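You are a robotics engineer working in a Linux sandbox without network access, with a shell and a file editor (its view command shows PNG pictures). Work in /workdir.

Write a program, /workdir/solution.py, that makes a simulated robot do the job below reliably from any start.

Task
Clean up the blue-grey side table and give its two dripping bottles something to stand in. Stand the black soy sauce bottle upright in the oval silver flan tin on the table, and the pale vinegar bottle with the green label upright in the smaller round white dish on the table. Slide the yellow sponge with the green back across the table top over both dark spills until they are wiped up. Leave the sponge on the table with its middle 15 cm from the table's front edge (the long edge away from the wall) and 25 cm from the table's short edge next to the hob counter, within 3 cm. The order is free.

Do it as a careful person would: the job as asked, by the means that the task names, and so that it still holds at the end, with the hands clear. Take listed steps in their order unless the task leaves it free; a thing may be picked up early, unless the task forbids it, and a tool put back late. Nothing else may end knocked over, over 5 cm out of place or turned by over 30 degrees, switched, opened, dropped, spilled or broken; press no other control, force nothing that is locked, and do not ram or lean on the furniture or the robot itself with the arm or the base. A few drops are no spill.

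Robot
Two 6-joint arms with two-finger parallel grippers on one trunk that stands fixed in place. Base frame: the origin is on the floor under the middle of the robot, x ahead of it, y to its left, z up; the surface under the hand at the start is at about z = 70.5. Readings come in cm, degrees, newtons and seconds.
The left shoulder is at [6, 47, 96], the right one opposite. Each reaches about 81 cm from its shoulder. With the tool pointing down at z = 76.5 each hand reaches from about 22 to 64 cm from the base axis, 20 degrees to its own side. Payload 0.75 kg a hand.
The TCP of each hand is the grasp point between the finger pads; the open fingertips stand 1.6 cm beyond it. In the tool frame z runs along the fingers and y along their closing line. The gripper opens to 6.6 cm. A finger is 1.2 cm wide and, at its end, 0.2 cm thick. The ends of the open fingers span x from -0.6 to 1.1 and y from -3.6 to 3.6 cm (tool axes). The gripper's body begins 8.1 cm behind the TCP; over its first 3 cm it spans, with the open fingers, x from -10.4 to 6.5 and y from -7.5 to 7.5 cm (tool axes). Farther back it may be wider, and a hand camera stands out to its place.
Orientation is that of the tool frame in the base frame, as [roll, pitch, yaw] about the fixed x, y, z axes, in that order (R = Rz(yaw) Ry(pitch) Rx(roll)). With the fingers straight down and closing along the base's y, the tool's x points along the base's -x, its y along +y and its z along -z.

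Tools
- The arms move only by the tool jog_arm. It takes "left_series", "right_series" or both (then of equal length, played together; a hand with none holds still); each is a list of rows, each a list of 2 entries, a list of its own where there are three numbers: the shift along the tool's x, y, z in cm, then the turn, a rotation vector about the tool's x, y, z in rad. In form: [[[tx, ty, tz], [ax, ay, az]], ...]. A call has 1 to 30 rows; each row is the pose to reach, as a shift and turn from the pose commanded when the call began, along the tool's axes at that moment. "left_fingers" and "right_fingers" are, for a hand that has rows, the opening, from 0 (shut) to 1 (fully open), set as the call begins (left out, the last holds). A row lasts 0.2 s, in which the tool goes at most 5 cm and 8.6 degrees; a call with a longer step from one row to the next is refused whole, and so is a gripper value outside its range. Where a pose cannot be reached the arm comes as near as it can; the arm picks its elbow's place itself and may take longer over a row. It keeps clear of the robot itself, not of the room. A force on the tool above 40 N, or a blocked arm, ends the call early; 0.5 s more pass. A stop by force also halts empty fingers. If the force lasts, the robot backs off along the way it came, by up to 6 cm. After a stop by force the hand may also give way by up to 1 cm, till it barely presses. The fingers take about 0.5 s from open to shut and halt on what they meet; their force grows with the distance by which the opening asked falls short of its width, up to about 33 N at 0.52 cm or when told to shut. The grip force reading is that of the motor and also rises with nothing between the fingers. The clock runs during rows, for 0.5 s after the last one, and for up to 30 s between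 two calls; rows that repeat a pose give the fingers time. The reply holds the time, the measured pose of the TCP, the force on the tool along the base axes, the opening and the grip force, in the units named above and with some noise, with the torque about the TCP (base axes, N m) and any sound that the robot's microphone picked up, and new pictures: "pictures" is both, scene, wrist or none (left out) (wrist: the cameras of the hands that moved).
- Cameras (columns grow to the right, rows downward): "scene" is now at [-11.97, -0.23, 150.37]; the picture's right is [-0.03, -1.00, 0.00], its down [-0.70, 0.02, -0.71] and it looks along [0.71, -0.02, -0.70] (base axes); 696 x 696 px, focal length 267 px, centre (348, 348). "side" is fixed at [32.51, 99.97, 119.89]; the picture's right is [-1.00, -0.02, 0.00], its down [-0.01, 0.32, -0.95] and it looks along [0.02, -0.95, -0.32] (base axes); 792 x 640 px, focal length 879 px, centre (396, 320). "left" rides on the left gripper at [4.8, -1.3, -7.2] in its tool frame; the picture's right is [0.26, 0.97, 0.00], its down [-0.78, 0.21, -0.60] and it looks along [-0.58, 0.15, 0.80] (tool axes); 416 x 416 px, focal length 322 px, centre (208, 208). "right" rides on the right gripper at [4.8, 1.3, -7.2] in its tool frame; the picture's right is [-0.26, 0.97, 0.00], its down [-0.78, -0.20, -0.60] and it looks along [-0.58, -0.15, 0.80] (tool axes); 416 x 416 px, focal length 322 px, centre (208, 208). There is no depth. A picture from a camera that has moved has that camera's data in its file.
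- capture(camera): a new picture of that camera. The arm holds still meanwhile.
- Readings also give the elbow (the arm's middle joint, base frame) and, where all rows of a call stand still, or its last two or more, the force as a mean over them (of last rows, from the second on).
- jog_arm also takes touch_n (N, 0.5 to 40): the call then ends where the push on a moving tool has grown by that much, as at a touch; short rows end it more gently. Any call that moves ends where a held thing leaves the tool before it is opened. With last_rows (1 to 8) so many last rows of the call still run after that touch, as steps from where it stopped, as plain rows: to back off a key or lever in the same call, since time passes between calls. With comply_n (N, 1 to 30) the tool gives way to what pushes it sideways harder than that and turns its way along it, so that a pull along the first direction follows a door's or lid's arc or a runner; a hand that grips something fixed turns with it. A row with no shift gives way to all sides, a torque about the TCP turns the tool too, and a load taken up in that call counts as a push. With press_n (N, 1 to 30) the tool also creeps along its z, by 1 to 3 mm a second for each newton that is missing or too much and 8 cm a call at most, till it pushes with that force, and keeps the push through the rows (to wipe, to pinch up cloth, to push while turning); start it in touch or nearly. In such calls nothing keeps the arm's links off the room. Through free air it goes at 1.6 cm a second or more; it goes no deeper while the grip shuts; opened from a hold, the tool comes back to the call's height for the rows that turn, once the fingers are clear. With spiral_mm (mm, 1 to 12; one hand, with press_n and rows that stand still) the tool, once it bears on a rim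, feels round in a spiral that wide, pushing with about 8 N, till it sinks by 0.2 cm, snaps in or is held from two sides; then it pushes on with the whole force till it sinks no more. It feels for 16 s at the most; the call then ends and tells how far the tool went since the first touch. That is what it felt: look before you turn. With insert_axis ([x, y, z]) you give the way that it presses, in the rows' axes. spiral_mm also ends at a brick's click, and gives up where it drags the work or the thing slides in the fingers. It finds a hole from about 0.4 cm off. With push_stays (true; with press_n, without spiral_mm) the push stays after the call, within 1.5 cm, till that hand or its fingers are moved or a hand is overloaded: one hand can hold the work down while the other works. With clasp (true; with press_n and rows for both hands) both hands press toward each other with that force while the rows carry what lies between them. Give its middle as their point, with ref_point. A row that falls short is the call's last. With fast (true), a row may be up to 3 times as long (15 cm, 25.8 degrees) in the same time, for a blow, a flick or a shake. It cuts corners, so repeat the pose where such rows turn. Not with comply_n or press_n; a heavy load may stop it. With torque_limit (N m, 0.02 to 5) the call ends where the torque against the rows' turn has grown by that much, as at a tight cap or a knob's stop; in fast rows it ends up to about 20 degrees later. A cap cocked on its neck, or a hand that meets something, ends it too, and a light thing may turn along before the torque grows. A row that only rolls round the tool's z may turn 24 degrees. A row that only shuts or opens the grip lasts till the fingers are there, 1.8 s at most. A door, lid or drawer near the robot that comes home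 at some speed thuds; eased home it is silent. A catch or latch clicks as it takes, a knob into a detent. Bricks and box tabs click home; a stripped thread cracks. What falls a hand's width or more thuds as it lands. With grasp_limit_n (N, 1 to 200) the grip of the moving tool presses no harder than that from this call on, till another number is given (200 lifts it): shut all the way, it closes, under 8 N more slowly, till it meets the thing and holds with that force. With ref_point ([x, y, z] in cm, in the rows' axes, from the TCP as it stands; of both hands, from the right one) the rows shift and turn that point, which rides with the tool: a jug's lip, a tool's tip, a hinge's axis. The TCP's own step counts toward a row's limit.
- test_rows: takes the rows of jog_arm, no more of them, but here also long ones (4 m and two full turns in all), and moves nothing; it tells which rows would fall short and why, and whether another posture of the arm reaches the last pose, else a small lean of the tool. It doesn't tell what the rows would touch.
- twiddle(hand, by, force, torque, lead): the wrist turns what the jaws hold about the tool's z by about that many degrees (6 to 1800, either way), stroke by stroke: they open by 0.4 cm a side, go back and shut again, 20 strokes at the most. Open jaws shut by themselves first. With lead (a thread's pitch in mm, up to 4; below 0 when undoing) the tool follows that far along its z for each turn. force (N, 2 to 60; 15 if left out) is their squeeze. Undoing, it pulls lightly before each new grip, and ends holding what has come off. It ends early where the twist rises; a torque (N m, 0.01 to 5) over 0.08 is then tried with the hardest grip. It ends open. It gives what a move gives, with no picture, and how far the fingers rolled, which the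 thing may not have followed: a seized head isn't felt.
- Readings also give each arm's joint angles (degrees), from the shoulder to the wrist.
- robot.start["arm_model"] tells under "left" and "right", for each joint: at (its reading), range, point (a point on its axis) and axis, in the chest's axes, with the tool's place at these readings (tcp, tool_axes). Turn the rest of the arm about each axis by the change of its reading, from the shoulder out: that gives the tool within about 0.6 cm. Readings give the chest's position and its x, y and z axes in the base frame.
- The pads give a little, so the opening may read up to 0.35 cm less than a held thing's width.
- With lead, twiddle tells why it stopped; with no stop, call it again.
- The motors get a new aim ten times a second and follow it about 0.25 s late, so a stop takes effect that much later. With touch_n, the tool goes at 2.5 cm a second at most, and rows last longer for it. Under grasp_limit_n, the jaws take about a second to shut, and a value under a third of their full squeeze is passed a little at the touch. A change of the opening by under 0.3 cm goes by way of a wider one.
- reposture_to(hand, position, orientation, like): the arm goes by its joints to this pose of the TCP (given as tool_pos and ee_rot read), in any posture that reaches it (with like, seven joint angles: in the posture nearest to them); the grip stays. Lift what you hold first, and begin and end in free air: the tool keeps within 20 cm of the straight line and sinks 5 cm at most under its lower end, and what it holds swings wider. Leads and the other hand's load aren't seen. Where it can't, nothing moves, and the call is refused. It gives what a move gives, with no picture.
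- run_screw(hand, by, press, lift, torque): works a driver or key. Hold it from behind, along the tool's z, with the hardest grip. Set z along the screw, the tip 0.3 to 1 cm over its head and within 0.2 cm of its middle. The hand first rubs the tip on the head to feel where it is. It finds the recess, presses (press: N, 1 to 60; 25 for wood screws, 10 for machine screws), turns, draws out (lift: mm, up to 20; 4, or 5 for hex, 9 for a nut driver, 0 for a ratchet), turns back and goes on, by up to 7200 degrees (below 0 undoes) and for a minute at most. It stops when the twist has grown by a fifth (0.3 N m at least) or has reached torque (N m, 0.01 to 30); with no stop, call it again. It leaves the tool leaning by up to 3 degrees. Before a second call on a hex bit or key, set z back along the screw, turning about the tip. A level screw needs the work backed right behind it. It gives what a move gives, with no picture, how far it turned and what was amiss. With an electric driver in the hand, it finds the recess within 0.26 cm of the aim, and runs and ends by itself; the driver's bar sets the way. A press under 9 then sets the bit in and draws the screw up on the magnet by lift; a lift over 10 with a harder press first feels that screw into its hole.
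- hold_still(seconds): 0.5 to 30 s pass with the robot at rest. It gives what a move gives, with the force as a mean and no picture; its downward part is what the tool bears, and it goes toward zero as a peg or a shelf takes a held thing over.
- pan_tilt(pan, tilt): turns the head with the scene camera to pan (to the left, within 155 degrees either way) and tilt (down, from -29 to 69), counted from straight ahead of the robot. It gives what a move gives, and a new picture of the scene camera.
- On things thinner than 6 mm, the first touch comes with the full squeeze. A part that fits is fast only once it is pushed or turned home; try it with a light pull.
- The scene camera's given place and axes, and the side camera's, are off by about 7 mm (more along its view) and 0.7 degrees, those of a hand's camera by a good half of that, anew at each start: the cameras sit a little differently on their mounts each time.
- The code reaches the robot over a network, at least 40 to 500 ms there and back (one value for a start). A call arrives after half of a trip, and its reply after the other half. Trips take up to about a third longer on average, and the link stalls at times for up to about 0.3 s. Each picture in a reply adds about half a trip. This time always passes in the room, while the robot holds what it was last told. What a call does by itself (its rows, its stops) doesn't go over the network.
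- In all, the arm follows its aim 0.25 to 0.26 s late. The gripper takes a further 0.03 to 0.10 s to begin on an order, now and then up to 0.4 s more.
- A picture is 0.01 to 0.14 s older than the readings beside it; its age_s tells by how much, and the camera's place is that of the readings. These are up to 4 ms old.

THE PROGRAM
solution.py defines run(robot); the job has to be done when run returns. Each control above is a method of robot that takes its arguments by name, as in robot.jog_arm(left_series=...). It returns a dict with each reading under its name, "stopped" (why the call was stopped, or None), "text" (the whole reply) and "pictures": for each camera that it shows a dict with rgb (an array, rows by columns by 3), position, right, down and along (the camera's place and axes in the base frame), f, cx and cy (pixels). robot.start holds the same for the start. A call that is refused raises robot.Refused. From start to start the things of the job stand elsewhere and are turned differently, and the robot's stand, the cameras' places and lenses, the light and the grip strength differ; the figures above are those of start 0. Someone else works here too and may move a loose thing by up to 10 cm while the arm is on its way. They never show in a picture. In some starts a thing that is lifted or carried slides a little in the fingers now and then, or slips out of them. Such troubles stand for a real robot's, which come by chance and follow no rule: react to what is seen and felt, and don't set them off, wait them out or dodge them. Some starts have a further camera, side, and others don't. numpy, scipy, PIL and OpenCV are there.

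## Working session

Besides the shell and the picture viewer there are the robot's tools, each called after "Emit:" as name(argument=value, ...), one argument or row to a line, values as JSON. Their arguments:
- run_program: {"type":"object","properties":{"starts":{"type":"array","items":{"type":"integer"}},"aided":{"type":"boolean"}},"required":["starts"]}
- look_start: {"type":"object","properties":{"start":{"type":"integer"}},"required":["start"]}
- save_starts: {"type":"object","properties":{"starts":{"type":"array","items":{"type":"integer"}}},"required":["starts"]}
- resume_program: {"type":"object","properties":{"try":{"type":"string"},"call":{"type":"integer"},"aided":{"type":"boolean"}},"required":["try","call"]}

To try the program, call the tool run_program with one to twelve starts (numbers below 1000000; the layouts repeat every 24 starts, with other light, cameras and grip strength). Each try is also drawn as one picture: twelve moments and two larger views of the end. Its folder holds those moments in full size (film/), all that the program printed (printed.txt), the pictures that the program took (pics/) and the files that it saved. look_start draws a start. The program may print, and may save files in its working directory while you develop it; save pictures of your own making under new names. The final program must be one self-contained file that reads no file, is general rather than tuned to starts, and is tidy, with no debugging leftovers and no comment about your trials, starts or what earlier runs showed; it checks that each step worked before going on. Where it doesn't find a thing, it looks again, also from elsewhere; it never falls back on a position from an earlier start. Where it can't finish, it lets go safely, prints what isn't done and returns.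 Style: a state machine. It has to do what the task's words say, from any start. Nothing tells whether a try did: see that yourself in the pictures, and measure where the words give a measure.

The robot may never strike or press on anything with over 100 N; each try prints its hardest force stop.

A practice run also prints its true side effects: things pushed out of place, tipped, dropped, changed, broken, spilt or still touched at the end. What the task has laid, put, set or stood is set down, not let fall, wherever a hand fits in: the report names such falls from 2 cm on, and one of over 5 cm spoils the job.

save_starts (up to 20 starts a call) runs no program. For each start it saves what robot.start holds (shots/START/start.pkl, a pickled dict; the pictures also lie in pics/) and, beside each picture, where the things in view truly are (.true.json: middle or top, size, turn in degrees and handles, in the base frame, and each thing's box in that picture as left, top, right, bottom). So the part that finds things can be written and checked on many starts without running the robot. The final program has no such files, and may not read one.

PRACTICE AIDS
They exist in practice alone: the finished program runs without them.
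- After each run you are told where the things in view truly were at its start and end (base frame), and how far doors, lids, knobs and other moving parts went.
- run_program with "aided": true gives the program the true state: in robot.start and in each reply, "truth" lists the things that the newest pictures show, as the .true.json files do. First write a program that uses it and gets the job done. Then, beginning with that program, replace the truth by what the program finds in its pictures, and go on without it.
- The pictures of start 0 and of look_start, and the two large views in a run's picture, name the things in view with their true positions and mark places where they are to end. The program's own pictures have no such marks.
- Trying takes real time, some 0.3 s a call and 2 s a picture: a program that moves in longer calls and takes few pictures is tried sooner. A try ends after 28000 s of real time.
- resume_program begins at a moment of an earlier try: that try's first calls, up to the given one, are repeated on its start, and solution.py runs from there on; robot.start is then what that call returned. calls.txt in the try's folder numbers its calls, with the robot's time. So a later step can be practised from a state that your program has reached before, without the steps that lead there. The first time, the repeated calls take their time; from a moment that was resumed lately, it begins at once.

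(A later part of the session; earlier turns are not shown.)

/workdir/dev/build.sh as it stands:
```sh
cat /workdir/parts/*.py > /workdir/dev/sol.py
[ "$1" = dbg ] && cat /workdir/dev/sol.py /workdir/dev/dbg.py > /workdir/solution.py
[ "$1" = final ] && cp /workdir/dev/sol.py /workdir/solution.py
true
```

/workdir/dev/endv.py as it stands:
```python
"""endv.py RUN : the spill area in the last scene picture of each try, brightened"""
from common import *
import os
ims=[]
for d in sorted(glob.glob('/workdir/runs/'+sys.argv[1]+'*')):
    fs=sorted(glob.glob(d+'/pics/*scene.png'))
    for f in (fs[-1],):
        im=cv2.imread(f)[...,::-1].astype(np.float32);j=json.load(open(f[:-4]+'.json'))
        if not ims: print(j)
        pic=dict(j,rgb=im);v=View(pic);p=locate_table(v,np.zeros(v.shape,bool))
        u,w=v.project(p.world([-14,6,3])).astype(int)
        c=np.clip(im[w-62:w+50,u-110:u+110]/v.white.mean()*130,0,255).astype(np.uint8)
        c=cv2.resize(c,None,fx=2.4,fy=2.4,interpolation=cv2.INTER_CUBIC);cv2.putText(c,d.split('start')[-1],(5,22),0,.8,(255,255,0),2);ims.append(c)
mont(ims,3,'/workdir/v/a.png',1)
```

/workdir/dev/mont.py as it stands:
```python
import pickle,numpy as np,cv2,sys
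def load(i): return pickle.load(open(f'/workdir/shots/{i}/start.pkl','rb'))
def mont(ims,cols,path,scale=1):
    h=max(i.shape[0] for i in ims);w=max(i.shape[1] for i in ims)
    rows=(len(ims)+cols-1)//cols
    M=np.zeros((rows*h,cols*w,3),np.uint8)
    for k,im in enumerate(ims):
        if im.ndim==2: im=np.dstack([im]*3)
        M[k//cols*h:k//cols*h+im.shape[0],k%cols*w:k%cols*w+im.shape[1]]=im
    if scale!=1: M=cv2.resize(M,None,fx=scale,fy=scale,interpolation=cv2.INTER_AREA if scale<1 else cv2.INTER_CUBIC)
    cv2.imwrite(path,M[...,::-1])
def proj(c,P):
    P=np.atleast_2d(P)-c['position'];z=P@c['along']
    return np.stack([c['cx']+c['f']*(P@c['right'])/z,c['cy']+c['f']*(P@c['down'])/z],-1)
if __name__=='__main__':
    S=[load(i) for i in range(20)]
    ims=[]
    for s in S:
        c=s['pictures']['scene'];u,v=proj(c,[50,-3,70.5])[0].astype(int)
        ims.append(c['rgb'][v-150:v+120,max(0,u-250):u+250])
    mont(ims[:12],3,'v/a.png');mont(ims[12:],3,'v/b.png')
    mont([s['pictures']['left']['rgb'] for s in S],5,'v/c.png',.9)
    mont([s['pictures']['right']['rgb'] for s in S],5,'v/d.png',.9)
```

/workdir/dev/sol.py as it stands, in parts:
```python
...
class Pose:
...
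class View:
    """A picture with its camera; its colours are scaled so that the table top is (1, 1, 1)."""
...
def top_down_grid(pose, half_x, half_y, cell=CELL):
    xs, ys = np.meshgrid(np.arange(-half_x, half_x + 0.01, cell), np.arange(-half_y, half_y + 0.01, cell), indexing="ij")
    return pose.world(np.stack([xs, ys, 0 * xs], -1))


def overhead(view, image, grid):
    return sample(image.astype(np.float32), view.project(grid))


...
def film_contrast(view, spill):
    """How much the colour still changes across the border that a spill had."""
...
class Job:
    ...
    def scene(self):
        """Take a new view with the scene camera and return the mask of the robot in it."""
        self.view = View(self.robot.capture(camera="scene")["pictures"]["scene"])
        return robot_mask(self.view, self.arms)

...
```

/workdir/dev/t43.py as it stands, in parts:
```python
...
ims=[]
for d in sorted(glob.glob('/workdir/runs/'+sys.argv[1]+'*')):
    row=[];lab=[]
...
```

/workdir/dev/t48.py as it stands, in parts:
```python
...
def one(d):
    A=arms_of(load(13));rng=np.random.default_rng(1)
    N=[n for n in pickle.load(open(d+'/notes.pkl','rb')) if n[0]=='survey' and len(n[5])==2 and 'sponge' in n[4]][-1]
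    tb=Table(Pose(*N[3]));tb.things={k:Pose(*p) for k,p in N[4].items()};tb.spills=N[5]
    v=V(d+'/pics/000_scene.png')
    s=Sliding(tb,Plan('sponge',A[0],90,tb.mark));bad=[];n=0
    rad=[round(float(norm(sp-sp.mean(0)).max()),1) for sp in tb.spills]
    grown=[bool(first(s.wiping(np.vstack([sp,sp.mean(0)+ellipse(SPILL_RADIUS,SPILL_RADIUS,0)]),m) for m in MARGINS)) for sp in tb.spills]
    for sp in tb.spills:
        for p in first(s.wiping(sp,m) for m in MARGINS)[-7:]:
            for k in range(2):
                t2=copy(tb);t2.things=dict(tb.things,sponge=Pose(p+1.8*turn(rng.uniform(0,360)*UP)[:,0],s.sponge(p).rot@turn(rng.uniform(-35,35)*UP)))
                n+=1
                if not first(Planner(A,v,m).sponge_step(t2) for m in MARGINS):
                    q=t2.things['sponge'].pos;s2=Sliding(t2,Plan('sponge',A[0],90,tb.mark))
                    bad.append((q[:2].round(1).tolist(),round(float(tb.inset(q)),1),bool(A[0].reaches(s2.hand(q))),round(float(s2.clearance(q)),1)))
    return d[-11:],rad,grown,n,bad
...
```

View /workdir/v/a.png

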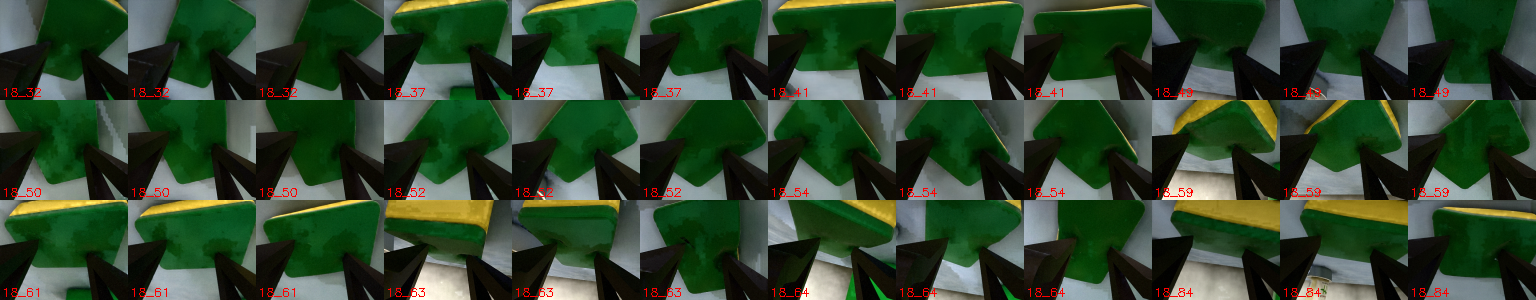

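```bash
cd /workdir/dev; cat > t49.py <<'E'
from common import *
def V(f): return View(dict(json.load(open(f[:-4]+'.json')),rgb=cv2.imread(f)[...,::-1]))
ims=[]
for d in sorted(glob.glob('/workdir/runs/'+sys.argv[1]+'*')):
    N=[n for n in pickle.load(open(d+'/notes.pkl','rb')) if n[0]=='survey' and len(n[5])==2][0];sp=sorted(N[5],key=lambda s:s.mean(0)[1])
    vs=[V(f) for f in sorted(glob.glob(d+'/pics/*scene.png'))[1:]]
    fl=[[round(float(film_contrast(v,s)),2) for v in vs] for s in sp]
    k=next(i for i in range(len(vs)) if all(x<.3 for x in (fl[0][i],fl[1][i])))
    print(d[-8:],fl[0][0],fl[0][k],fl[0][-1],'|',fl[1][0],fl[1][k:])
    for v in (vs[0],vs[k],vs[-1]):
        g=top_down_grid(Pose((sp[0].mean(0)+sp[1].mean(0))/2),6.5,14,.11)[::-1,::-1]
        c=np.clip(overhead(v,v.rgb,g)*150,0,255).astype(np.uint8).copy();cv2.putText(c,d.split('start')[-1],(5,15),0,.5,(255,255,0),1);ims.append(c)
mont(ims,6,'/workdir/v/a.png',1)
E
python t49.py 018
```

```text
_start32 0.92 0.03 0.03 | 0.89 [0.03, 0.03, 0.01, 0.01, 0.03, 0.04, 0.02, 0.01, 0.02]
_start37 0.93 0.02 0.03 | 0.94 [0.11, 0.05, 0.04, 0.03, 0.04, 0.03, 0.03, 0.03, 0.03, 0.03, 0.02]
_start41 0.92 0.01 0.02 | 0.9 [0.09, 0.01, 0.02, 0.02, 0.02, 0.02, 0.02]
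_start49 0.95 0.01 0.02 | 0.93 [0.1, 0.01, 0.02, 0.01, 0.01, 0.01, 0.01, 0.01]
_start50 0.96 0.03 0.02 | 0.93 [0.06, 0.02, 0.04, 0.04, 0.03, 0.03, 0.03]
_start52 0.93 0.02 0.04 | 0.9 [0.07, 0.05, 0.03, 0.04, 0.05, 0.06, 0.06, 0.03, 0.04, 0.03, 0.05, 0.03, 0.05, 0.04]
_start54 0.93 0.01 0.02 | 0.91 [0.08, 0.02, 0.02, 0.03, 0.01, 0.01, 0.01, 0.02]
_start59 0.95 0.01 0.01 | 0.92 [0.08, 0.02, 0.01, 0.02, 0.02, 0.04, 0.03, 0.02, 0.02, 0.02, 0.02, 0.03, 0.03]
_start61 0.92 0.01 0.01 | 0.89 [0.1, 0.02, 0.02, 0.04, 0.03, 0.04, 0.04, 0.03, 0.05]
_start63 0.95 0.06 0.03 | 0.93 [0.11, 0.02, 0.02, 0.04, 0.02, 0.01, 0.02, 0.01, 0.02]
_start64 0.94 0.01 0.02 | 0.92 [0.05, 0.03, 0.03, 0.03, 0.05, 0.04, 0.03, 0.04, 0.04, 0.04, 0.03, 0.04, 0.04, 0.04]
_start84 0.92 0.02 0.02 | 0.9 [0.1, 0.02, 0.03, 0.04, 0.03, 0.04, 0.04, 0.02]
```

View /workdir/v/a.png

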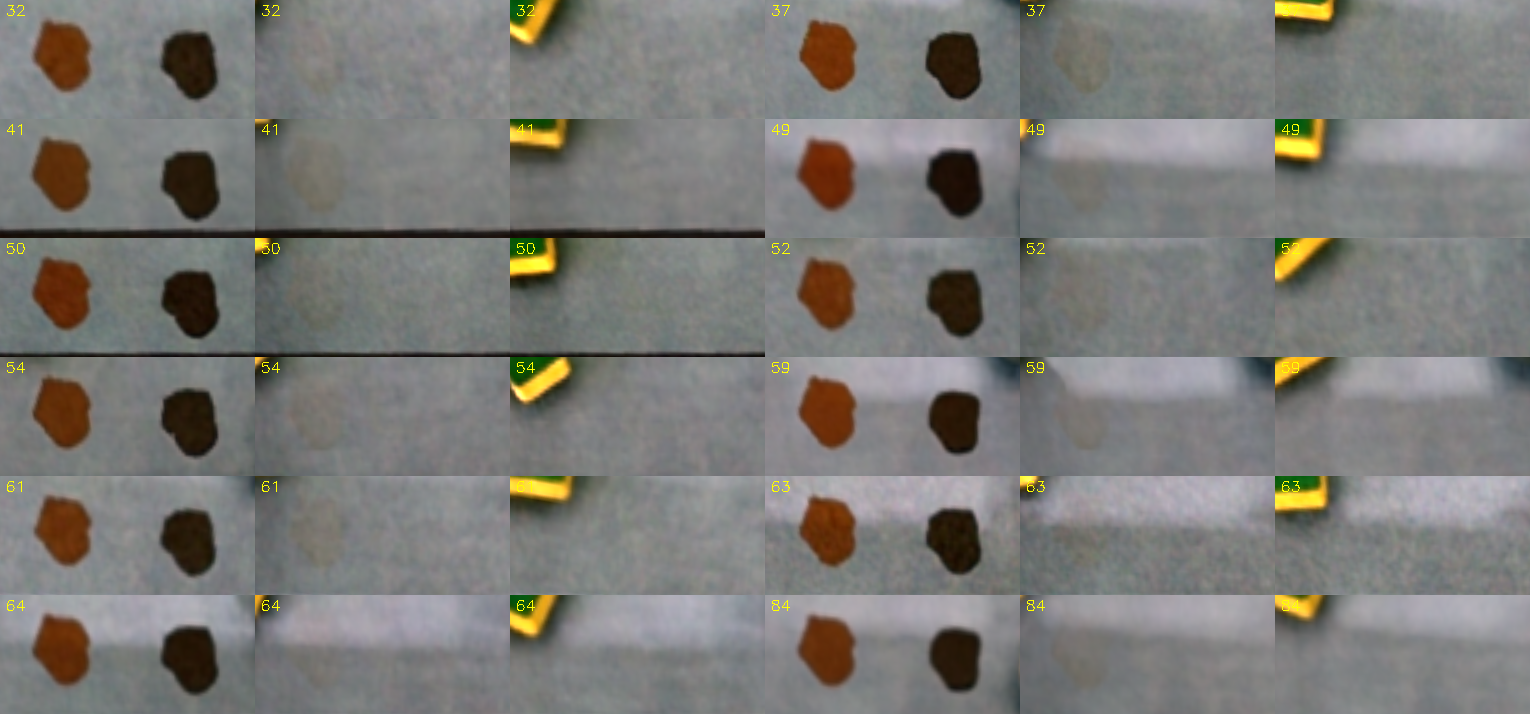

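```bash
cd /workdir; sh dev/build.sh final; md5sum solution.py; tail -3 solution.py; cd dev; timeout 500 python mock.py stop 2>&1 | grep -c "The job is done"
```

```text
c8438ef2934fc25cdac8023da5cb8bbc  solution.py

def run(robot):
    Job(robot).run()
19
```

Emit:
run_program(
  starts=[2412,2413,2414,2415,2416,2417,2418,2419,2420,2421,2422,2423],
)

```text
start 2412: the program ran to its end; ended at 204 s after 143 calls; force stops 0; side effects: none; picture: runs/019_start2412/film.png
truly, at the start (base frame, cm): soy sauce bottle middle [36.3, -9.1, 81.5], turned -158.0 degrees; flan mould middle [67.7, -16.1, 72.3], turned 139.0 degrees; cane vinegar bottle middle [45.4, -34.1, 81.5], turned 139.0 degrees; dipping dish middle [58.5, -34.8, 71.7], turned 125.0 degrees; sponge middle [63.1, 10.9, 72.1]; side table top top [63.0, -10.0, 70.5], turned -180.0 degrees
truly, at the end (base frame, cm): soy sauce bottle middle [67.6, -15.8, 81.9], turned 179.0 degrees; flan mould middle [67.7, -16.1, 72.3], turned 139.0 degrees; cane vinegar bottle middle [58.7, -34.7, 82.5], turned 134.0 degrees; dipping dish middle [58.5, -34.7, 71.7], turned 125.0 degrees; sponge middle [48.6, 20.4, 72.1]; side table top top [63.0, -10.0, 70.5], turned -180.0 degrees
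The job is done.

start 2413: the program ran to its end; ended at 158 s after 123 calls; force stops 0; side effects: none; picture: runs/019_start2413/film.png
truly, at the start (base frame, cm): soy sauce bottle middle [44.8, -7.3, 81.5], turned -85.0 degrees; flan mould middle [56.9, -10.2, 72.3], turned -94.0 degrees; cane vinegar bottle middle [36.6, -24.4, 81.5], turned 14.0 degrees; dipping dish middle [59.4, -29.9, 71.7], turned -28.0 degrees; sponge middle [54.1, 17.5, 72.1]; side table top top [58.0, -10.0, 70.5], turned -180.0 degrees
truly, at the end (base frame, cm): soy sauce bottle middle [56.9, -9.9, 81.9], turned -95.0 degrees; flan mould middle [56.9, -10.2, 72.3], turned -94.0 degrees; cane vinegar bottle middle [59.9, -29.8, 82.6], turned -8.0 degrees; dipping dish middle [59.6, -29.7, 71.7], turned -30.0 degrees; sponge middle [42.2, 19.6, 72.1]
The job is done.

start 2414: the program ran to its end; ended at 211 s after 133 calls; force stops 0; side effects: none; picture: runs/019_start2414/film.png
truly, at the start (base frame, cm): soy sauce bottle middle [37.1, -9.1, 81.5], turned 86.0 degrees; flan mould middle [57.7, -3.4, 72.3], turned 48.0 degrees; cane vinegar bottle middle [38.7, -28.9, 81.5], turned 1.0 degrees; dipping dish middle [56.1, -21.4, 71.7], turned 36.0 degrees; sponge middle [50.6, 16.1, 72.1]; side table top top [58.0, -5.0, 70.5], turned -180.0 degrees; fish sauce bottle middle [65.0, -35.0, 80.0], turned -180.0 degrees
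truly, at the end (base frame, cm): soy sauce bottle middle [58.0, -3.5, 81.9], turned 74.0 degrees; flan mould middle [57.8, -3.4, 72.3], turned 48.0 degrees; cane vinegar bottle middle [56.5, -21.5, 82.6], turned -1.0 degrees; dipping dish middle [56.4, -21.6, 71.7], turned 36.0 degrees; sponge middle [42.6, 25.1, 72.1]; side table top top [58.0, -5.0, 70.5], turned -180.0 degrees
TAKE_BOTTLE: the right arm was stopped: stopped in row 6 (right hand): the held thing left the tool; the commanded pose is now the measured one
The job is done.

start 2415: the program ran to its end; ended at 199 s after 126 calls; force stops 0; side effects: none; picture: runs/019_start2415/film.png
truly, at the start (base frame, cm): soy sauce bottle middle [35.8, -6.7, 81.5], turned 33.0 degrees; flan mould middle [56.1, -6.0, 72.3], turned 175.0 degrees; cane vinegar bottle middle [44.4, -35.1, 81.5], turned -81.0 degrees; dipping dish middle [62.5, -25.1, 71.7], turned 43.0 degrees; sponge middle [59.3, 6.7, 72.1]; side table top top [63.0, -5.0, 70.5], turned 180.0 degrees; fish sauce bottle middle [70.0, -35.0, 80.0], turned 180.0 degrees
truly, at the end (base frame, cm): soy sauce bottle middle [56.3, -5.8, 81.9], turned 20.0 degrees; flan mould middle [56.1, -5.9, 72.3], turned 175.0 degrees; cane vinegar bottle middle [62.5, -24.7, 82.5], turned -77.0 degrees; dipping dish middle [62.5, -24.6, 71.7], turned 41.0 degrees; sponge middle [47.3, 24.5, 72.1]; side table top top [63.0, -5.0, 70.5], turned 180.0 degrees
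The job is done.

start 2416: the program ran to its end; ended at 174 s after 144 calls; force stops 0; side effects: none; picture: runs/019_start2416/film.png
truly, at the start (base frame, cm): soy sauce bottle middle [39.7, -5.8, 81.5], turned -114.0 degrees; flan mould middle [54.0, -1.8, 72.3], turned -100.0 degrees; cane vinegar bottle middle [41.3, -22.6, 81.5], turned -6.0 degrees; dipping dish middle [69.5, -19.2, 71.7], turned -110.0 degrees; sponge middle [62.2, 16.6, 72.1]; side table top top [63.0, -5.0, 70.5], turned 180.0 degrees
truly, at the end (base frame, cm): soy sauce bottle middle [54.1, -2.0, 81.9], turned -120.0 degrees; flan mould middle [54.0, -1.8, 72.3], turned -100.0 degrees; cane vinegar bottle middle [69.4, -19.3, 82.6], turned -17.0 degrees; dipping dish middle [69.3, -19.2, 71.7], turned -111.0 degrees; sponge middle [46.5, 24.2, 72.1]; side table top top [63.0, -5.0, 70.5], turned 180.0 degrees
The job is done.

start 2417: the program ran to its end; ended at 165 s after 130 calls; force stops 0; side effects: none; picture: runs/019_start2417/film.png
truly, at the start (base frame, cm): soy sauce bottle middle [35.1, -6.2, 81.5], turned 16.0 degrees; flan mould middle [57.5, 0.0, 72.3], turned 78.0 degrees; cane vinegar bottle middle [27.6, -18.5, 81.5], turned -66.0 degrees; dipping dish middle [37.4, -16.9, 71.7], turned 96.0 degrees; sponge middle [48.8, 17.7, 72.1]; side table top top [53.0, 0.0, 70.5], turned 180.0 degrees; utensil caddy middle [70.0, 35.0, 79.0], turned 180.0 degrees; fish sauce bottle middle [60.0, -30.0, 80.0], turned 180.0 degrees
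truly, at the end (base frame, cm): soy sauce bottle middle [57.8, -0.2, 81.9], turned 34.0 degrees; flan mould middle [57.6, -0.1, 72.3], turned 78.0 degrees; cane vinegar bottle middle [37.4, -16.9, 82.5], turned -76.0 degrees; dipping dish middle [37.4, -16.9, 71.7], turned 95.0 degrees; sponge middle [37.8, 29.7, 72.1]; side table top top [53.0, 0.0, 70.5], turned 180.0 degrees; fish sauce bottle middle [60.0, -30.0, 80.0], turned 180.0 degrees
The job is done.

start 2418: the program ran to its end; ended at 160 s after 134 calls; force stops 0; side effects: none; picture: runs/019_start2418/film.png
truly, at the start (base frame, cm): soy sauce bottle middle [25.8, -0.7, 81.5], turned 64.0 degrees; flan mould middle [51.7, 0.9, 72.3], turned 10.0 degrees; cane vinegar bottle middle [27.7, -10.3, 81.5], turned -176.0 degrees; dipping dish middle [47.4, -16.4, 71.7], turned -132.0 degrees; sponge middle [50.3, 18.2, 72.1]; side table top top [53.0, 0.0, 70.5], turned 180.0 degrees; utensil caddy middle [70.0, 35.0, 79.0], turned 180.0 degrees
truly, at the end (base frame, cm): soy sauce bottle middle [51.7, 0.8, 81.9], turned 86.0 degrees; flan mould middle [51.7, 0.9, 72.3], turned 10.0 degrees; cane vinegar bottle middle [47.4, -16.4, 82.6], turned 155.0 degrees; dipping dish middle [47.3, -16.5, 71.7], turned -132.0 degrees; sponge middle [37.0, 30.0, 72.1]; fish sauce bottle middle [60.0, -30.0, 80.0], turned 180.0 degrees
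The job is done.

start 2419: the program ran to its end; ended at 167 s after 142 calls; force stops 0; side effects: none; picture: runs/019_start2419/film.png
truly, at the start (base frame, cm): soy sauce bottle middle [30.5, -10.1, 81.5], turned -121.0 degrees; flan mould middle [47.9, -1.4, 72.3], turned 53.0 degrees; cane vinegar bottle middle [39.0, -27.6, 81.5], turned 153.0 degrees; dipping dish middle [50.1, -24.0, 71.7], turned 129.0 degrees; sponge middle [48.1, 22.9, 72.1]; side table top top [53.0, -5.0, 70.5], turned 180.0 degrees; fish sauce bottle middle [60.0, -35.0, 80.0], turned 180.0 degrees; utensil caddy middle [70.0, 30.0, 79.0], turned 180.0 degrees
truly, at the end (base frame, cm): soy sauce bottle middle [48.2, -1.5, 81.9], turned -129.0 degrees; flan mould middle [48.0, -1.5, 72.3], turned 53.0 degrees; cane vinegar bottle middle [50.2, -23.8, 82.6], turned 150.0 degrees; dipping dish middle [50.2, -23.7, 71.7], turned 128.0 degrees; sponge middle [36.7, 25.2, 72.1]; side table top top [53.0, -5.0, 70.5], turned 180.0 degrees; fish sauce bottle middle [60.0, -35.0, 80.0], turned 180.0 degrees
The job is done.

start 2420: the program ran to its end; ended at 205 s after 156 calls; force stops 0; side effects: none; picture: runs/019_start2420/film.png
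truly, at the start (base frame, cm): soy sauce bottle middle [36.3, -8.8, 81.5], turned 92.0 degrees; flan mould middle [59.9, -3.6, 72.3], turned -9.0 degrees; cane vinegar bottle middle [48.3, -37.1, 81.5], turned 0.0 degrees; dipping dish middle [59.3, -24.4, 71.7], turned 135.0 degrees; sponge middle [50.7, 15.5, 72.1]; side table top top [58.0, -10.0, 70.5], turned 180.0 degrees
truly, at the end (base frame, cm): soy sauce bottle middle [60.3, -3.5, 81.9], turned 80.0 degrees; flan mould middle [59.9, -3.6, 72.3], turned -9.0 degrees; cane vinegar bottle middle [59.3, -24.5, 82.6], turned 11.0 degrees; dipping dish middle [59.3, -24.4, 71.7], turned 133.0 degrees; sponge middle [42.0, 20.6, 72.1]; side table top top [58.0, -10.0, 70.5], turned 180.0 degrees
The job is done.

start 2421: the program ran to its end; ended at 167 s after 139 calls; force stops 0; side effects: none; picture: runs/019_start2421/film.png
truly, at the start (base frame, cm): soy sauce bottle middle [26.3, -9.7, 81.5], turned -173.0 degrees; flan mould middle [43.5, -4.4, 72.3], turned -44.0 degrees; cane vinegar bottle middle [43.8, -30.4, 81.5], turned -87.0 degrees; dipping dish middle [59.2, -15.3, 71.7], turned 59.0 degrees; sponge middle [52.1, 11.7, 72.1]; side table top top [53.0, -5.0, 70.5], turned 180.0 degrees; utensil caddy middle [70.0, 30.0, 79.0], turned 180.0 degrees; fish sauce bottle middle [60.0, -35.0, 80.0], turned 180.0 degrees
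truly, at the end (base frame, cm): soy sauce bottle middle [43.8, -4.3, 81.9], turned 174.0 degrees; flan mould middle [43.6, -4.4, 72.3], turned -45.0 degrees; cane vinegar bottle middle [59.1, -15.3, 82.6], turned -80.0 degrees; dipping dish middle [59.0, -15.3, 71.7], turned 58.0 degrees; sponge middle [37.2, 24.6, 72.1]; side table top top [53.0, -5.0, 70.5], turned 180.0 degrees; fish sauce bottle middle [60.0, -35.0, 80.0], turned 180.0 degrees
The job is done.

start 2422: the program ran to its end; ended at 171 s after 121 calls; force stops 0; side effects: none; picture: runs/019_start2422/film.png
truly, at the start (base frame, cm): soy sauce bottle middle [34.6, -4.9, 81.5], turned -148.0 degrees; flan mould middle [61.8, 4.9, 72.3], turned 13.0 degrees; cane vinegar bottle middle [37.9, -28.6, 81.5], turned 39.0 degrees; dipping dish middle [60.4, -8.7, 71.7], turned 152.0 degrees; sponge middle [48.0, 14.4, 72.1]; side table top top [58.0, -5.0, 70.5], turned 180.0 degrees; fish sauce bottle middle [65.0, -35.0, 80.0], turned 180.0 degrees
truly, at the end (base frame, cm): soy sauce bottle middle [61.9, 4.7, 81.9], turned -123.0 degrees; flan mould middle [61.8, 4.9, 72.3], turned 13.0 degrees; cane vinegar bottle middle [60.9, -8.3, 82.6], turned 44.0 degrees; dipping dish middle [60.9, -8.4, 71.7], turned 150.0 degrees; sponge middle [42.3, 25.8, 72.1]; side table top top [58.0, -5.0, 70.5], turned 180.0 degrees
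The job is done.

start 2423: the program ran to its end; ended at 168 s after 138 calls; force stops 0; side effects: none; picture: runs/019_start2423/film.png
truly, at the start (base frame, cm): soy sauce bottle middle [38.6, -4.3, 81.5], turned 121.0 degrees; flan mould middle [57.5, 0.8, 72.3], turned -167.0 degrees; cane vinegar bottle middle [38.9, -35.3, 81.5], turned -15.0 degrees; dipping dish middle [65.9, -12.9, 71.7], turned -85.0 degrees; sponge middle [53.2, 25.2, 72.1]; side table top top [63.0, -5.0, 70.5], turned 180.0 degrees; fish sauce bottle middle [70.0, -35.0, 80.0], turned 180.0 degrees
truly, at the end (base frame, cm): soy sauce bottle middle [57.5, 0.8, 81.9], turned 136.0 degrees; flan mould middle [57.5, 0.8, 72.3], turned -167.0 degrees; cane vinegar bottle middle [65.7, -12.8, 82.5], turned -3.0 degrees; dipping dish middle [65.8, -12.8, 71.7], turned -84.0 degrees; sponge middle [46.4, 24.9, 72.1]; side table top top [63.0, -5.0, 70.5], turned 180.0 degrees
The job is done.
```

```bash
cd /workdir/dev; timeout 500 python mock.py stop 2>&1 | grep -B14 -A1 "Not done\|Traceback" | cut -c1-170; grep -n "stop" mock.py | cut -c1-220; python endv.py 019 >/dev/null
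```

```text
PRESS_SPONGE: the left arm was stopped: force
STAND_BOTTLE: the right arm was stopped: force
The job is done.
0 (46, 7) sim 177 calls 70 room 2.7 reach 55.1 cpu 1.8 {'sponge': 2, 'soy': 1, 'vinegar': 1}
STAND_BOTTLE: the right arm was stopped: force
CARRY_BOTTLE: the bottle is not seen over its vessel
CARRY_BOTTLE: the bottle is not seen over its vessel
RECOVER: the right arm was stopped: force
Not done: the soy bottle is not seen upright in the tin.
1 (13, 36) sim 196 calls 83 room 2.9 reach 55.2 cpu 10.8 {'soy': 1, 'sponge': 1, 'vinegar': 1}
--
The job is done.
9 (40, 30) sim 209 calls 80 room 2.8 reach 55.3 cpu 2.0 {'soy': 1, 'sponge': 3, 'vinegar': 1}
TAKE_BOTTLE: the right arm was stopped: force
STAND_BOTTLE: the right arm was stopped: force
The job is done.
10 (64, 51) sim 167 calls 65 room 2.9 reach 55.2 cpu 1.6 {'soy': 1, 'sponge': 1, 'vinegar': 2}
TAKE_BOTTLE: the right arm was stopped: force
TAKE_BOTTLE: the right arm was stopped: force
The job is done.
11 (54, 34) sim 179 calls 69 room 2.2 reach 55.2 cpu 2.7 {'sponge': 1, 'soy': 2, 'vinegar': 2}
STAND_BOTTLE: the right arm was stopped: force
RECOVER: the right hand does not get where it is sent
CARRY_BOTTLE: the bottle is not seen over its vessel
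LOOK: the left arm was stopped: force
Not done: the soy bottle is not seen upright in the tin.
12 (15, 62) sim 188 calls 77 room 2.8 reach 57.2 cpu 9.8 {'soy': 1, 'sponge': 1, 'vinegar': 1}
WIPE: the left arm was stopped: force
PRESS_SPONGE: the left arm was stopped: force
The job is done.
13 (32, 36) sim 198 calls 77 room 2.6 reach 55.2 cpu 1.8 {'soy': 1, 'sponge': 3, 'vinegar': 1}
STAND_BOTTLE: the right arm was stopped: force
RECOVER: the right hand does not get where it is sent
CARRY_BOTTLE: the bottle is not seen over its vessel
TAKE_BOTTLE: the right arm was stopped: force
Not done: the soy bottle is not seen upright in the tin.
14 (16, 67) sim 195 calls 81 room 2.9 reach 55.2 cpu 10.8 {'soy': 1, 'sponge': 1, 'vinegar': 2}
5:    def __init__(m,i,stop_at=()):
8:        m.cmd={h:m.A[h].command for h in HANDS};m.p={h:m.A[h].reading for h in HANDS};m.w=dict.fromkeys(HANDS,6.6);m.held={};m.t=0;m.n=0;m.stop_at=stop_at;m.rub=0;m.room=9;m.reach=0;m.pics=0
9:    def reply(m,stopped=None):
10:        r=dict(m.start,stopped=stopped,time_s=round(m.t,1))
26:        stop=m.n in m.stop_at
36:        for t,r in rows[:len(rows)//2] if stop else rows:
38:        return m.reply('force' if stop else None)
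52:def trial(i,stop_at=(),jitter=0):
54:    M=Mock(i,stop_at)
60:    M.job=Job(M);t0=time.time();M.job.run();print(i,stop_at,'sim %.0f calls %d room %.1f reach %.1f cpu %.1f'%(M.t,M.n,M.room,M.reach,time.time()-t0),{k:v for k,v in M.job.tries.items() if type(k) is str})
62:    for i in range(20): trial(i,tuple(np.random.randint(3,70,2).tolist()) if 'stop' in sys.argv else (),'jit' in sys.argv)
```

View /workdir/v/a.png

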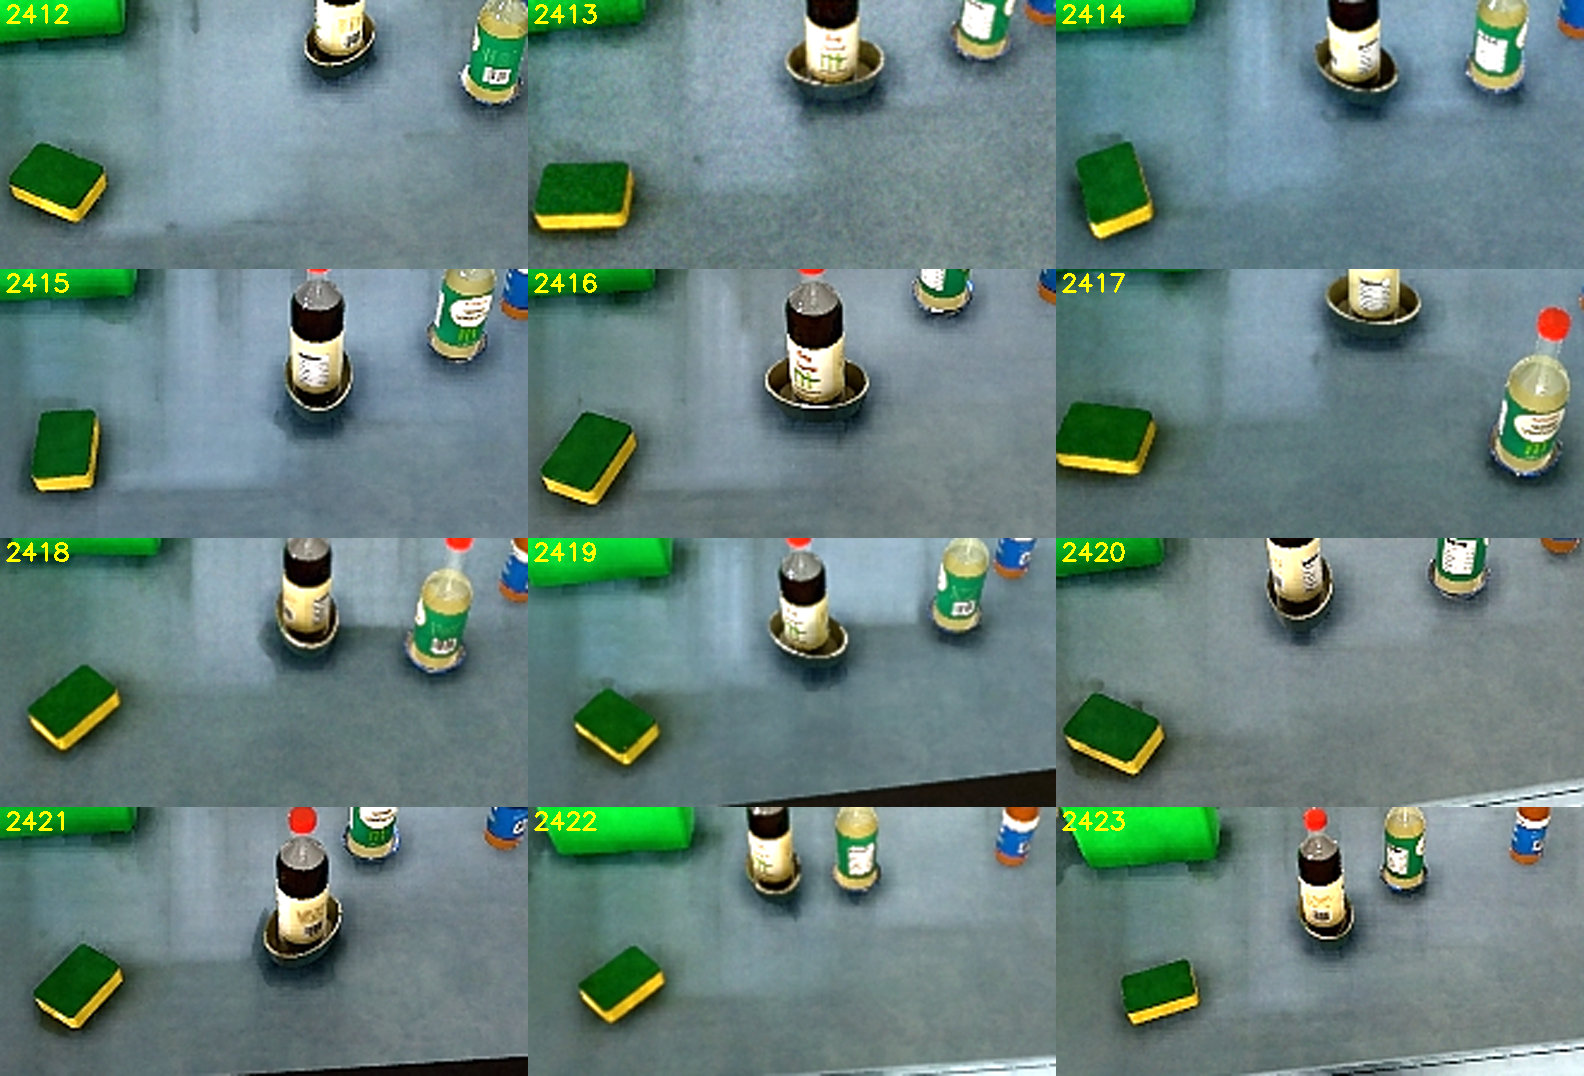

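Emit:
run_program(
  starts=[2400,2401,2402,2403,2404,2405,2406,2407,2408,2409,2410,2411],
)

```text
start 2400: the program ran to its end; ended at 185 s after 119 calls; force stops 0; side effects: none; picture: runs/020_start2400/film.png
truly, at the start (base frame, cm): soy sauce bottle middle [38.0, -19.4, 81.5], turned -165.0 degrees; flan mould middle [56.5, -2.3, 72.3], turned 110.0 degrees; cane vinegar bottle middle [45.9, -30.9, 81.5], turned -67.0 degrees; dipping dish middle [63.0, -18.5, 71.7], turned 88.0 degrees; sponge middle [47.5, 22.4, 72.1]; side table top top [58.0, -5.0, 70.5], turned 180.0 degrees; utensil caddy middle [75.0, 30.0, 79.0], turned 180.0 degrees
truly, at the end (base frame, cm): soy sauce bottle middle [56.6, -2.4, 81.9], turned -164.0 degrees; flan mould middle [56.5, -2.3, 72.3], turned 110.0 degrees; cane vinegar bottle middle [62.9, -18.5, 82.5], turned -64.0 degrees; dipping dish middle [62.8, -18.4, 71.7], turned 89.0 degrees; sponge middle [42.1, 25.2, 72.1]; side table top top [58.0, -5.0, 70.5], turned 180.0 degrees
The job is done.

start 2401: the program ran to its end; ended at 137 s after 112 calls; force stops 0; side effects: none; picture: runs/020_start2401/film.png
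truly, at the start (base frame, cm): soy sauce bottle middle [36.8, -5.0, 81.5], turned -128.0 degrees; flan mould middle [61.1, -5.3, 72.3], turned -9.0 degrees; cane vinegar bottle middle [41.0, -28.7, 81.5], turned -37.0 degrees; dipping dish middle [55.4, -22.8, 71.7], turned -102.0 degrees; sponge middle [54.1, 8.9, 72.1]; side table top top [63.0, -5.0, 70.5], turned 180.0 degrees
truly, at the end (base frame, cm): soy sauce bottle middle [61.5, -4.9, 81.9], turned -145.0 degrees; flan mould middle [61.1, -5.1, 72.3], turned -9.0 degrees; cane vinegar bottle middle [55.5, -22.8, 82.5], turned -41.0 degrees; dipping dish middle [55.3, -22.9, 71.7], turned -103.0 degrees; sponge middle [47.1, 25.1, 72.1]; side table top top [63.0, -5.0, 70.5], turned 180.0 degrees
The job is done.

start 2402: the program ran to its end; ended at 162 s after 110 calls; force stops 0; side effects: none; picture: runs/020_start2402/film.png
truly, at the start (base frame, cm): soy sauce bottle middle [43.5, 1.1, 81.5], turned -141.0 degrees; flan mould middle [56.6, 7.6, 72.3], turned 6.0 degrees; cane vinegar bottle middle [27.8, -29.9, 81.5], turned -29.0 degrees; dipping dish middle [46.3, -17.3, 71.7], turned 154.0 degrees; sponge middle [45.9, 23.7, 72.1]; side table top top [53.0, 0.0, 70.5], turned -180.0 degrees
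truly, at the end (base frame, cm): soy sauce bottle middle [56.7, 7.5, 81.9], turned -129.0 degrees; flan mould middle [56.6, 7.6, 72.3], turned 6.0 degrees; cane vinegar bottle middle [46.2, -17.0, 82.6], turned -32.0 degrees; dipping dish middle [46.2, -16.9, 71.7], turned 154.0 degrees; sponge middle [36.3, 30.2, 72.1]; side table top top [53.0, 0.0, 70.5], turned -180.0 degrees; fish sauce bottle middle [60.0, -30.0, 80.0], turned -180.0 degrees
The job is done.

start 2403: the program ran to its end; ended at 179 s after 129 calls; force stops 0; side effects: none; picture: runs/020_start2403/film.png
truly, at the start (base frame, cm): soy sauce bottle middle [38.0, -6.0, 81.5], turned -34.0 degrees; flan mould middle [60.3, 7.5, 72.3], turned -98.0 degrees; cane vinegar bottle middle [41.5, -23.5, 81.5], turned 129.0 degrees; dipping dish middle [48.5, -5.0, 71.7], turned -171.0 degrees; sponge middle [58.5, 23.6, 72.1]; side table top top [58.0, 0.0, 70.5], turned 180.0 degrees; utensil caddy middle [75.0, 35.0, 79.0], turned 180.0 degrees
truly, at the end (base frame, cm): soy sauce bottle middle [60.1, 7.3, 81.9], turned -11.0 degrees; flan mould middle [60.3, 7.5, 72.3], turned -98.0 degrees; cane vinegar bottle middle [48.6, -4.9, 82.6], turned 142.0 degrees; dipping dish middle [48.6, -5.0, 71.7], turned -171.0 degrees; sponge middle [42.4, 30.1, 72.1]; side table top top [58.0, 0.0, 70.5], turned 180.0 degrees
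The job is done.

start 2404: the program ran to its end; ended at 185 s after 130 calls; force stops 0; side effects: none; picture: runs/020_start2404/film.png
truly, at the start (base frame, cm): soy sauce bottle middle [31.4, -7.8, 81.5], turned -81.0 degrees; flan mould middle [48.5, 5.0, 72.3], turned -109.0 degrees; cane vinegar bottle middle [41.6, -20.1, 81.5], turned -166.0 degrees; dipping dish middle [58.2, -9.0, 71.7], turned -5.0 degrees; sponge middle [47.7, 24.7, 72.1]; side table top top [58.0, 0.0, 70.5], turned 180.0 degrees; utensil caddy middle [75.0, 35.0, 79.0], turned 180.0 degrees
truly, at the end (base frame, cm): soy sauce bottle middle [48.5, 4.9, 81.9], turned -61.0 degrees; flan mould middle [48.5, 5.0, 72.3], turned -109.0 degrees; cane vinegar bottle middle [58.1, -9.1, 82.6], turned -168.0 degrees; dipping dish middle [58.0, -9.1, 71.7], turned -5.0 degrees; sponge middle [41.9, 29.9, 72.1]; side table top top [58.0, 0.0, 70.5], turned 180.0 degrees
TAKE_BOTTLE: the right arm was stopped: stopped in row 6 (right hand): the held thing left the tool; the commanded pose is now the measured one
The job is done.

start 2405: the program ran to its end; ended at 159 s after 111 calls; force stops 0; side effects: none; picture: runs/020_start2405/film.png
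truly, at the start (base frame, cm): soy sauce bottle middle [31.7, -9.1, 81.5], turned 105.0 degrees; flan mould middle [51.8, -9.7, 72.3], turned -55.0 degrees; cane vinegar bottle middle [40.5, -41.2, 81.5], turned 70.0 degrees; dipping dish middle [62.6, -28.9, 71.7], turned -73.0 degrees; sponge middle [51.4, 10.1, 72.1]; side table top top [58.0, -10.0, 70.5], turned 180.0 degrees
truly, at the end (base frame, cm): soy sauce bottle middle [51.6, -9.8, 81.9], turned 89.0 degrees; flan mould middle [51.8, -9.7, 72.3], turned -55.0 degrees; cane vinegar bottle middle [62.4, -29.0, 82.5], turned 79.0 degrees; dipping dish middle [62.3, -29.0, 71.7], turned -74.0 degrees; sponge middle [42.4, 20.0, 72.1]; side table top top [58.0, -10.0, 70.5], turned 180.0 degrees
The job is done.

start 2406: the program ran to its end; ended at 151 s after 118 calls; force stops 0; side effects: none; picture: runs/020_start2406/film.png
truly, at the start (base frame, cm): soy sauce bottle middle [31.5, -0.7, 81.5], turned -98.0 degrees; flan mould middle [55.2, 3.7, 72.3], turned -134.0 degrees; cane vinegar bottle middle [35.5, -30.6, 81.5], turned 118.0 degrees; dipping dish middle [54.9, -19.6, 71.7], turned 130.0 degrees; sponge middle [47.5, 29.4, 72.1]; side table top top [58.0, 0.0, 70.5], turned 180.0 degrees; utensil caddy middle [75.0, 35.0, 79.0], turned 180.0 degrees
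truly, at the end (base frame, cm): soy sauce bottle middle [54.8, 3.0, 81.9], turned -79.0 degrees; flan mould middle [55.2, 3.7, 72.3], turned -134.0 degrees; cane vinegar bottle middle [54.8, -19.8, 82.5], turned 118.0 degrees; dipping dish middle [54.8, -19.9, 71.7], turned 129.0 degrees; sponge middle [41.6, 29.9, 72.1]
The job is done.

start 2407: the program ran to its end; ended at 137 s after 114 calls; force stops 0; side effects: none; picture: runs/020_start2407/film.png
truly, at the start (base frame, cm): soy sauce bottle middle [32.9, -18.0, 81.5], turned -112.0 degrees; flan mould middle [53.6, -7.3, 72.3], turned 86.0 degrees; cane vinegar bottle middle [32.2, -33.1, 81.5], turned 15.0 degrees; dipping dish middle [41.8, -32.8, 71.7], turned 82.0 degrees; sponge middle [48.8, 11.1, 72.1]; side table top top [58.0, -10.0, 70.5], turned 180.0 degrees; fish sauce bottle middle [65.0, -40.0, 80.0], turned 180.0 degrees
truly, at the end (base frame, cm): soy sauce bottle middle [53.6, -7.5, 81.9], turned -119.0 degrees; flan mould middle [53.6, -7.3, 72.3], turned 86.0 degrees; cane vinegar bottle middle [42.0, -32.8, 82.6], turned 8.0 degrees; dipping dish middle [41.9, -32.7, 71.7], turned 82.0 degrees; sponge middle [42.1, 20.0, 72.1]; side table top top [58.0, -10.0, 70.5], turned 180.0 degrees
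The job is done.

start 2408: the program ran to its end; ended at 169 s after 137 calls; force stops 0; side effects: none; picture: runs/020_start2408/film.png
truly, at the start (base frame, cm): soy sauce bottle middle [31.6, 2.6, 81.5], turned -107.0 degrees; flan mould middle [64.4, 10.5, 72.3], turned 127.0 degrees; cane vinegar bottle middle [45.2, -18.6, 81.5], turned -146.0 degrees; dipping dish middle [47.3, -6.1, 71.7], turned 13.0 degrees; sponge middle [55.7, 26.5, 72.1]; side table top top [58.0, 5.0, 70.5], turned -180.0 degrees; fish sauce bottle middle [65.0, -25.0, 80.0], turned -180.0 degrees
truly, at the end (base frame, cm): soy sauce bottle middle [64.4, 10.6, 81.9], turned -79.0 degrees; flan mould middle [64.4, 10.5, 72.3], turned 127.0 degrees; cane vinegar bottle middle [47.4, -5.8, 82.5], turned -138.0 degrees; dipping dish middle [47.2, -6.0, 71.7], turned 14.0 degrees; sponge middle [42.0, 35.4, 72.1]; side table top top [58.0, 5.0, 70.5], turned -180.0 degrees
TAKE_BOTTLE: the right arm was stopped: stopped in row 2 (right hand): the held thing left the tool; the commanded pose is now the measured one
The job is done.

start 2409: the program ran to its end; ended at 182 s after 122 calls; force stops 0; side effects: none; picture: runs/020_start2409/film.png
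truly, at the start (base frame, cm): soy sauce bottle middle [41.8, -0.8, 81.5], turned -176.0 degrees; flan mould middle [60.6, -1.6, 72.3], turned 7.0 degrees; cane vinegar bottle middle [45.0, -27.4, 81.5], turned -50.0 degrees; dipping dish middle [57.7, -18.7, 71.7], turned 51.0 degrees; sponge middle [61.6, 21.8, 72.1]; side table top top [63.0, 0.0, 70.5], turned -180.0 degrees
truly, at the end (base frame, cm): soy sauce bottle middle [60.4, -1.4, 81.9], turned 171.0 degrees; flan mould middle [60.6, -1.5, 72.3], turned 7.0 degrees; cane vinegar bottle middle [57.9, -18.6, 82.5], turned -51.0 degrees; dipping dish middle [57.6, -18.7, 71.7], turned 50.0 degrees; sponge middle [47.9, 29.9, 72.1]; side table top top [63.0, 0.0, 70.5], turned -180.0 degrees
The job is done.

start 2410: the program ran to its end; ended at 144 s after 118 calls; force stops 0; side effects: none; picture: runs/020_start2410/film.png
truly, at the start (base frame, cm): soy sauce bottle middle [29.1, -8.4, 81.5], turned 19.0 degrees; flan mould middle [59.5, 2.4, 72.3], turned 25.0 degrees; cane vinegar bottle middle [29.7, -26.9, 81.5], turned 5.0 degrees; dipping dish middle [47.4, -15.3, 71.7], turned 153.0 degrees; sponge middle [41.6, 1.5, 72.1]; side table top top [53.0, -5.0, 70.5], turned 180.0 degrees; fish sauce bottle middle [60.0, -35.0, 80.0], turned 180.0 degrees
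truly, at the end (base frame, cm): soy sauce bottle middle [59.7, 2.3, 81.9], turned 44.0 degrees; flan mould middle [59.5, 2.4, 72.3], turned 25.0 degrees; cane vinegar bottle middle [47.4, -15.0, 82.5], turned 3.0 degrees; dipping dish middle [47.3, -15.1, 71.7], turned 155.0 degrees; sponge middle [36.7, 25.1, 72.1]; side table top top [53.0, -5.0, 70.5], turned 180.0 degrees; fish sauce bottle middle [60.0, -35.0, 80.0], turned 180.0 degrees
The job is done.

start 2411: the program ran to its end; ended at 158 s after 122 calls; force stops 0; side effects: none; picture: runs/020_start2411/film.png
truly, at the start (base frame, cm): soy sauce bottle middle [45.3, -13.7, 81.5], turned 65.0 degrees; flan mould middle [49.0, 2.2, 72.3], turned -86.0 degrees; cane vinegar bottle middle [50.4, -26.2, 81.5], turned -136.0 degrees; dipping dish middle [59.1, -10.4, 71.7], turned 99.0 degrees; sponge middle [60.9, 16.3, 72.1]; side table top top [63.0, 0.0, 70.5], turned 180.0 degrees
truly, at the end (base frame, cm): soy sauce bottle middle [48.8, 2.2, 81.9], turned 76.0 degrees; flan mould middle [48.9, 2.2, 72.3], turned -86.0 degrees; cane vinegar bottle middle [58.7, -10.2, 82.5], turned -124.0 degrees; dipping dish middle [59.0, -10.2, 71.7], turned 100.0 degrees; sponge middle [46.8, 30.8, 72.1]; side table top top [63.0, 0.0, 70.5], turned 180.0 degrees
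The job is done.
```

```bash
cd /workdir; md5sum solution.py runs/019_start2412/solution.py runs/020_start2411/solution.py; cat runs/019*/printed.txt runs/020*/printed.txt | cut -c1-110 | sort | uniq -c; grep -n "open(\|truth\|pickle\|imwrite" solution.py; cd dev; python endv.py 020 >/dev/null
```

```text
c8438ef2934fc25cdac8023da5cb8bbc  solution.py
c8438ef2934fc25cdac8023da5cb8bbc  runs/019_start2412/solution.py
c8438ef2934fc25cdac8023da5cb8bbc  runs/020_start2411/solution.py
      1 TAKE_BOTTLE: the right arm was stopped: stopped in row 2 (right hand): the held thing left the tool; the comma
      2 TAKE_BOTTLE: the right arm was stopped: stopped in row 6 (right hand): the held thing left the tool; the comma
     24 The job is done.
```

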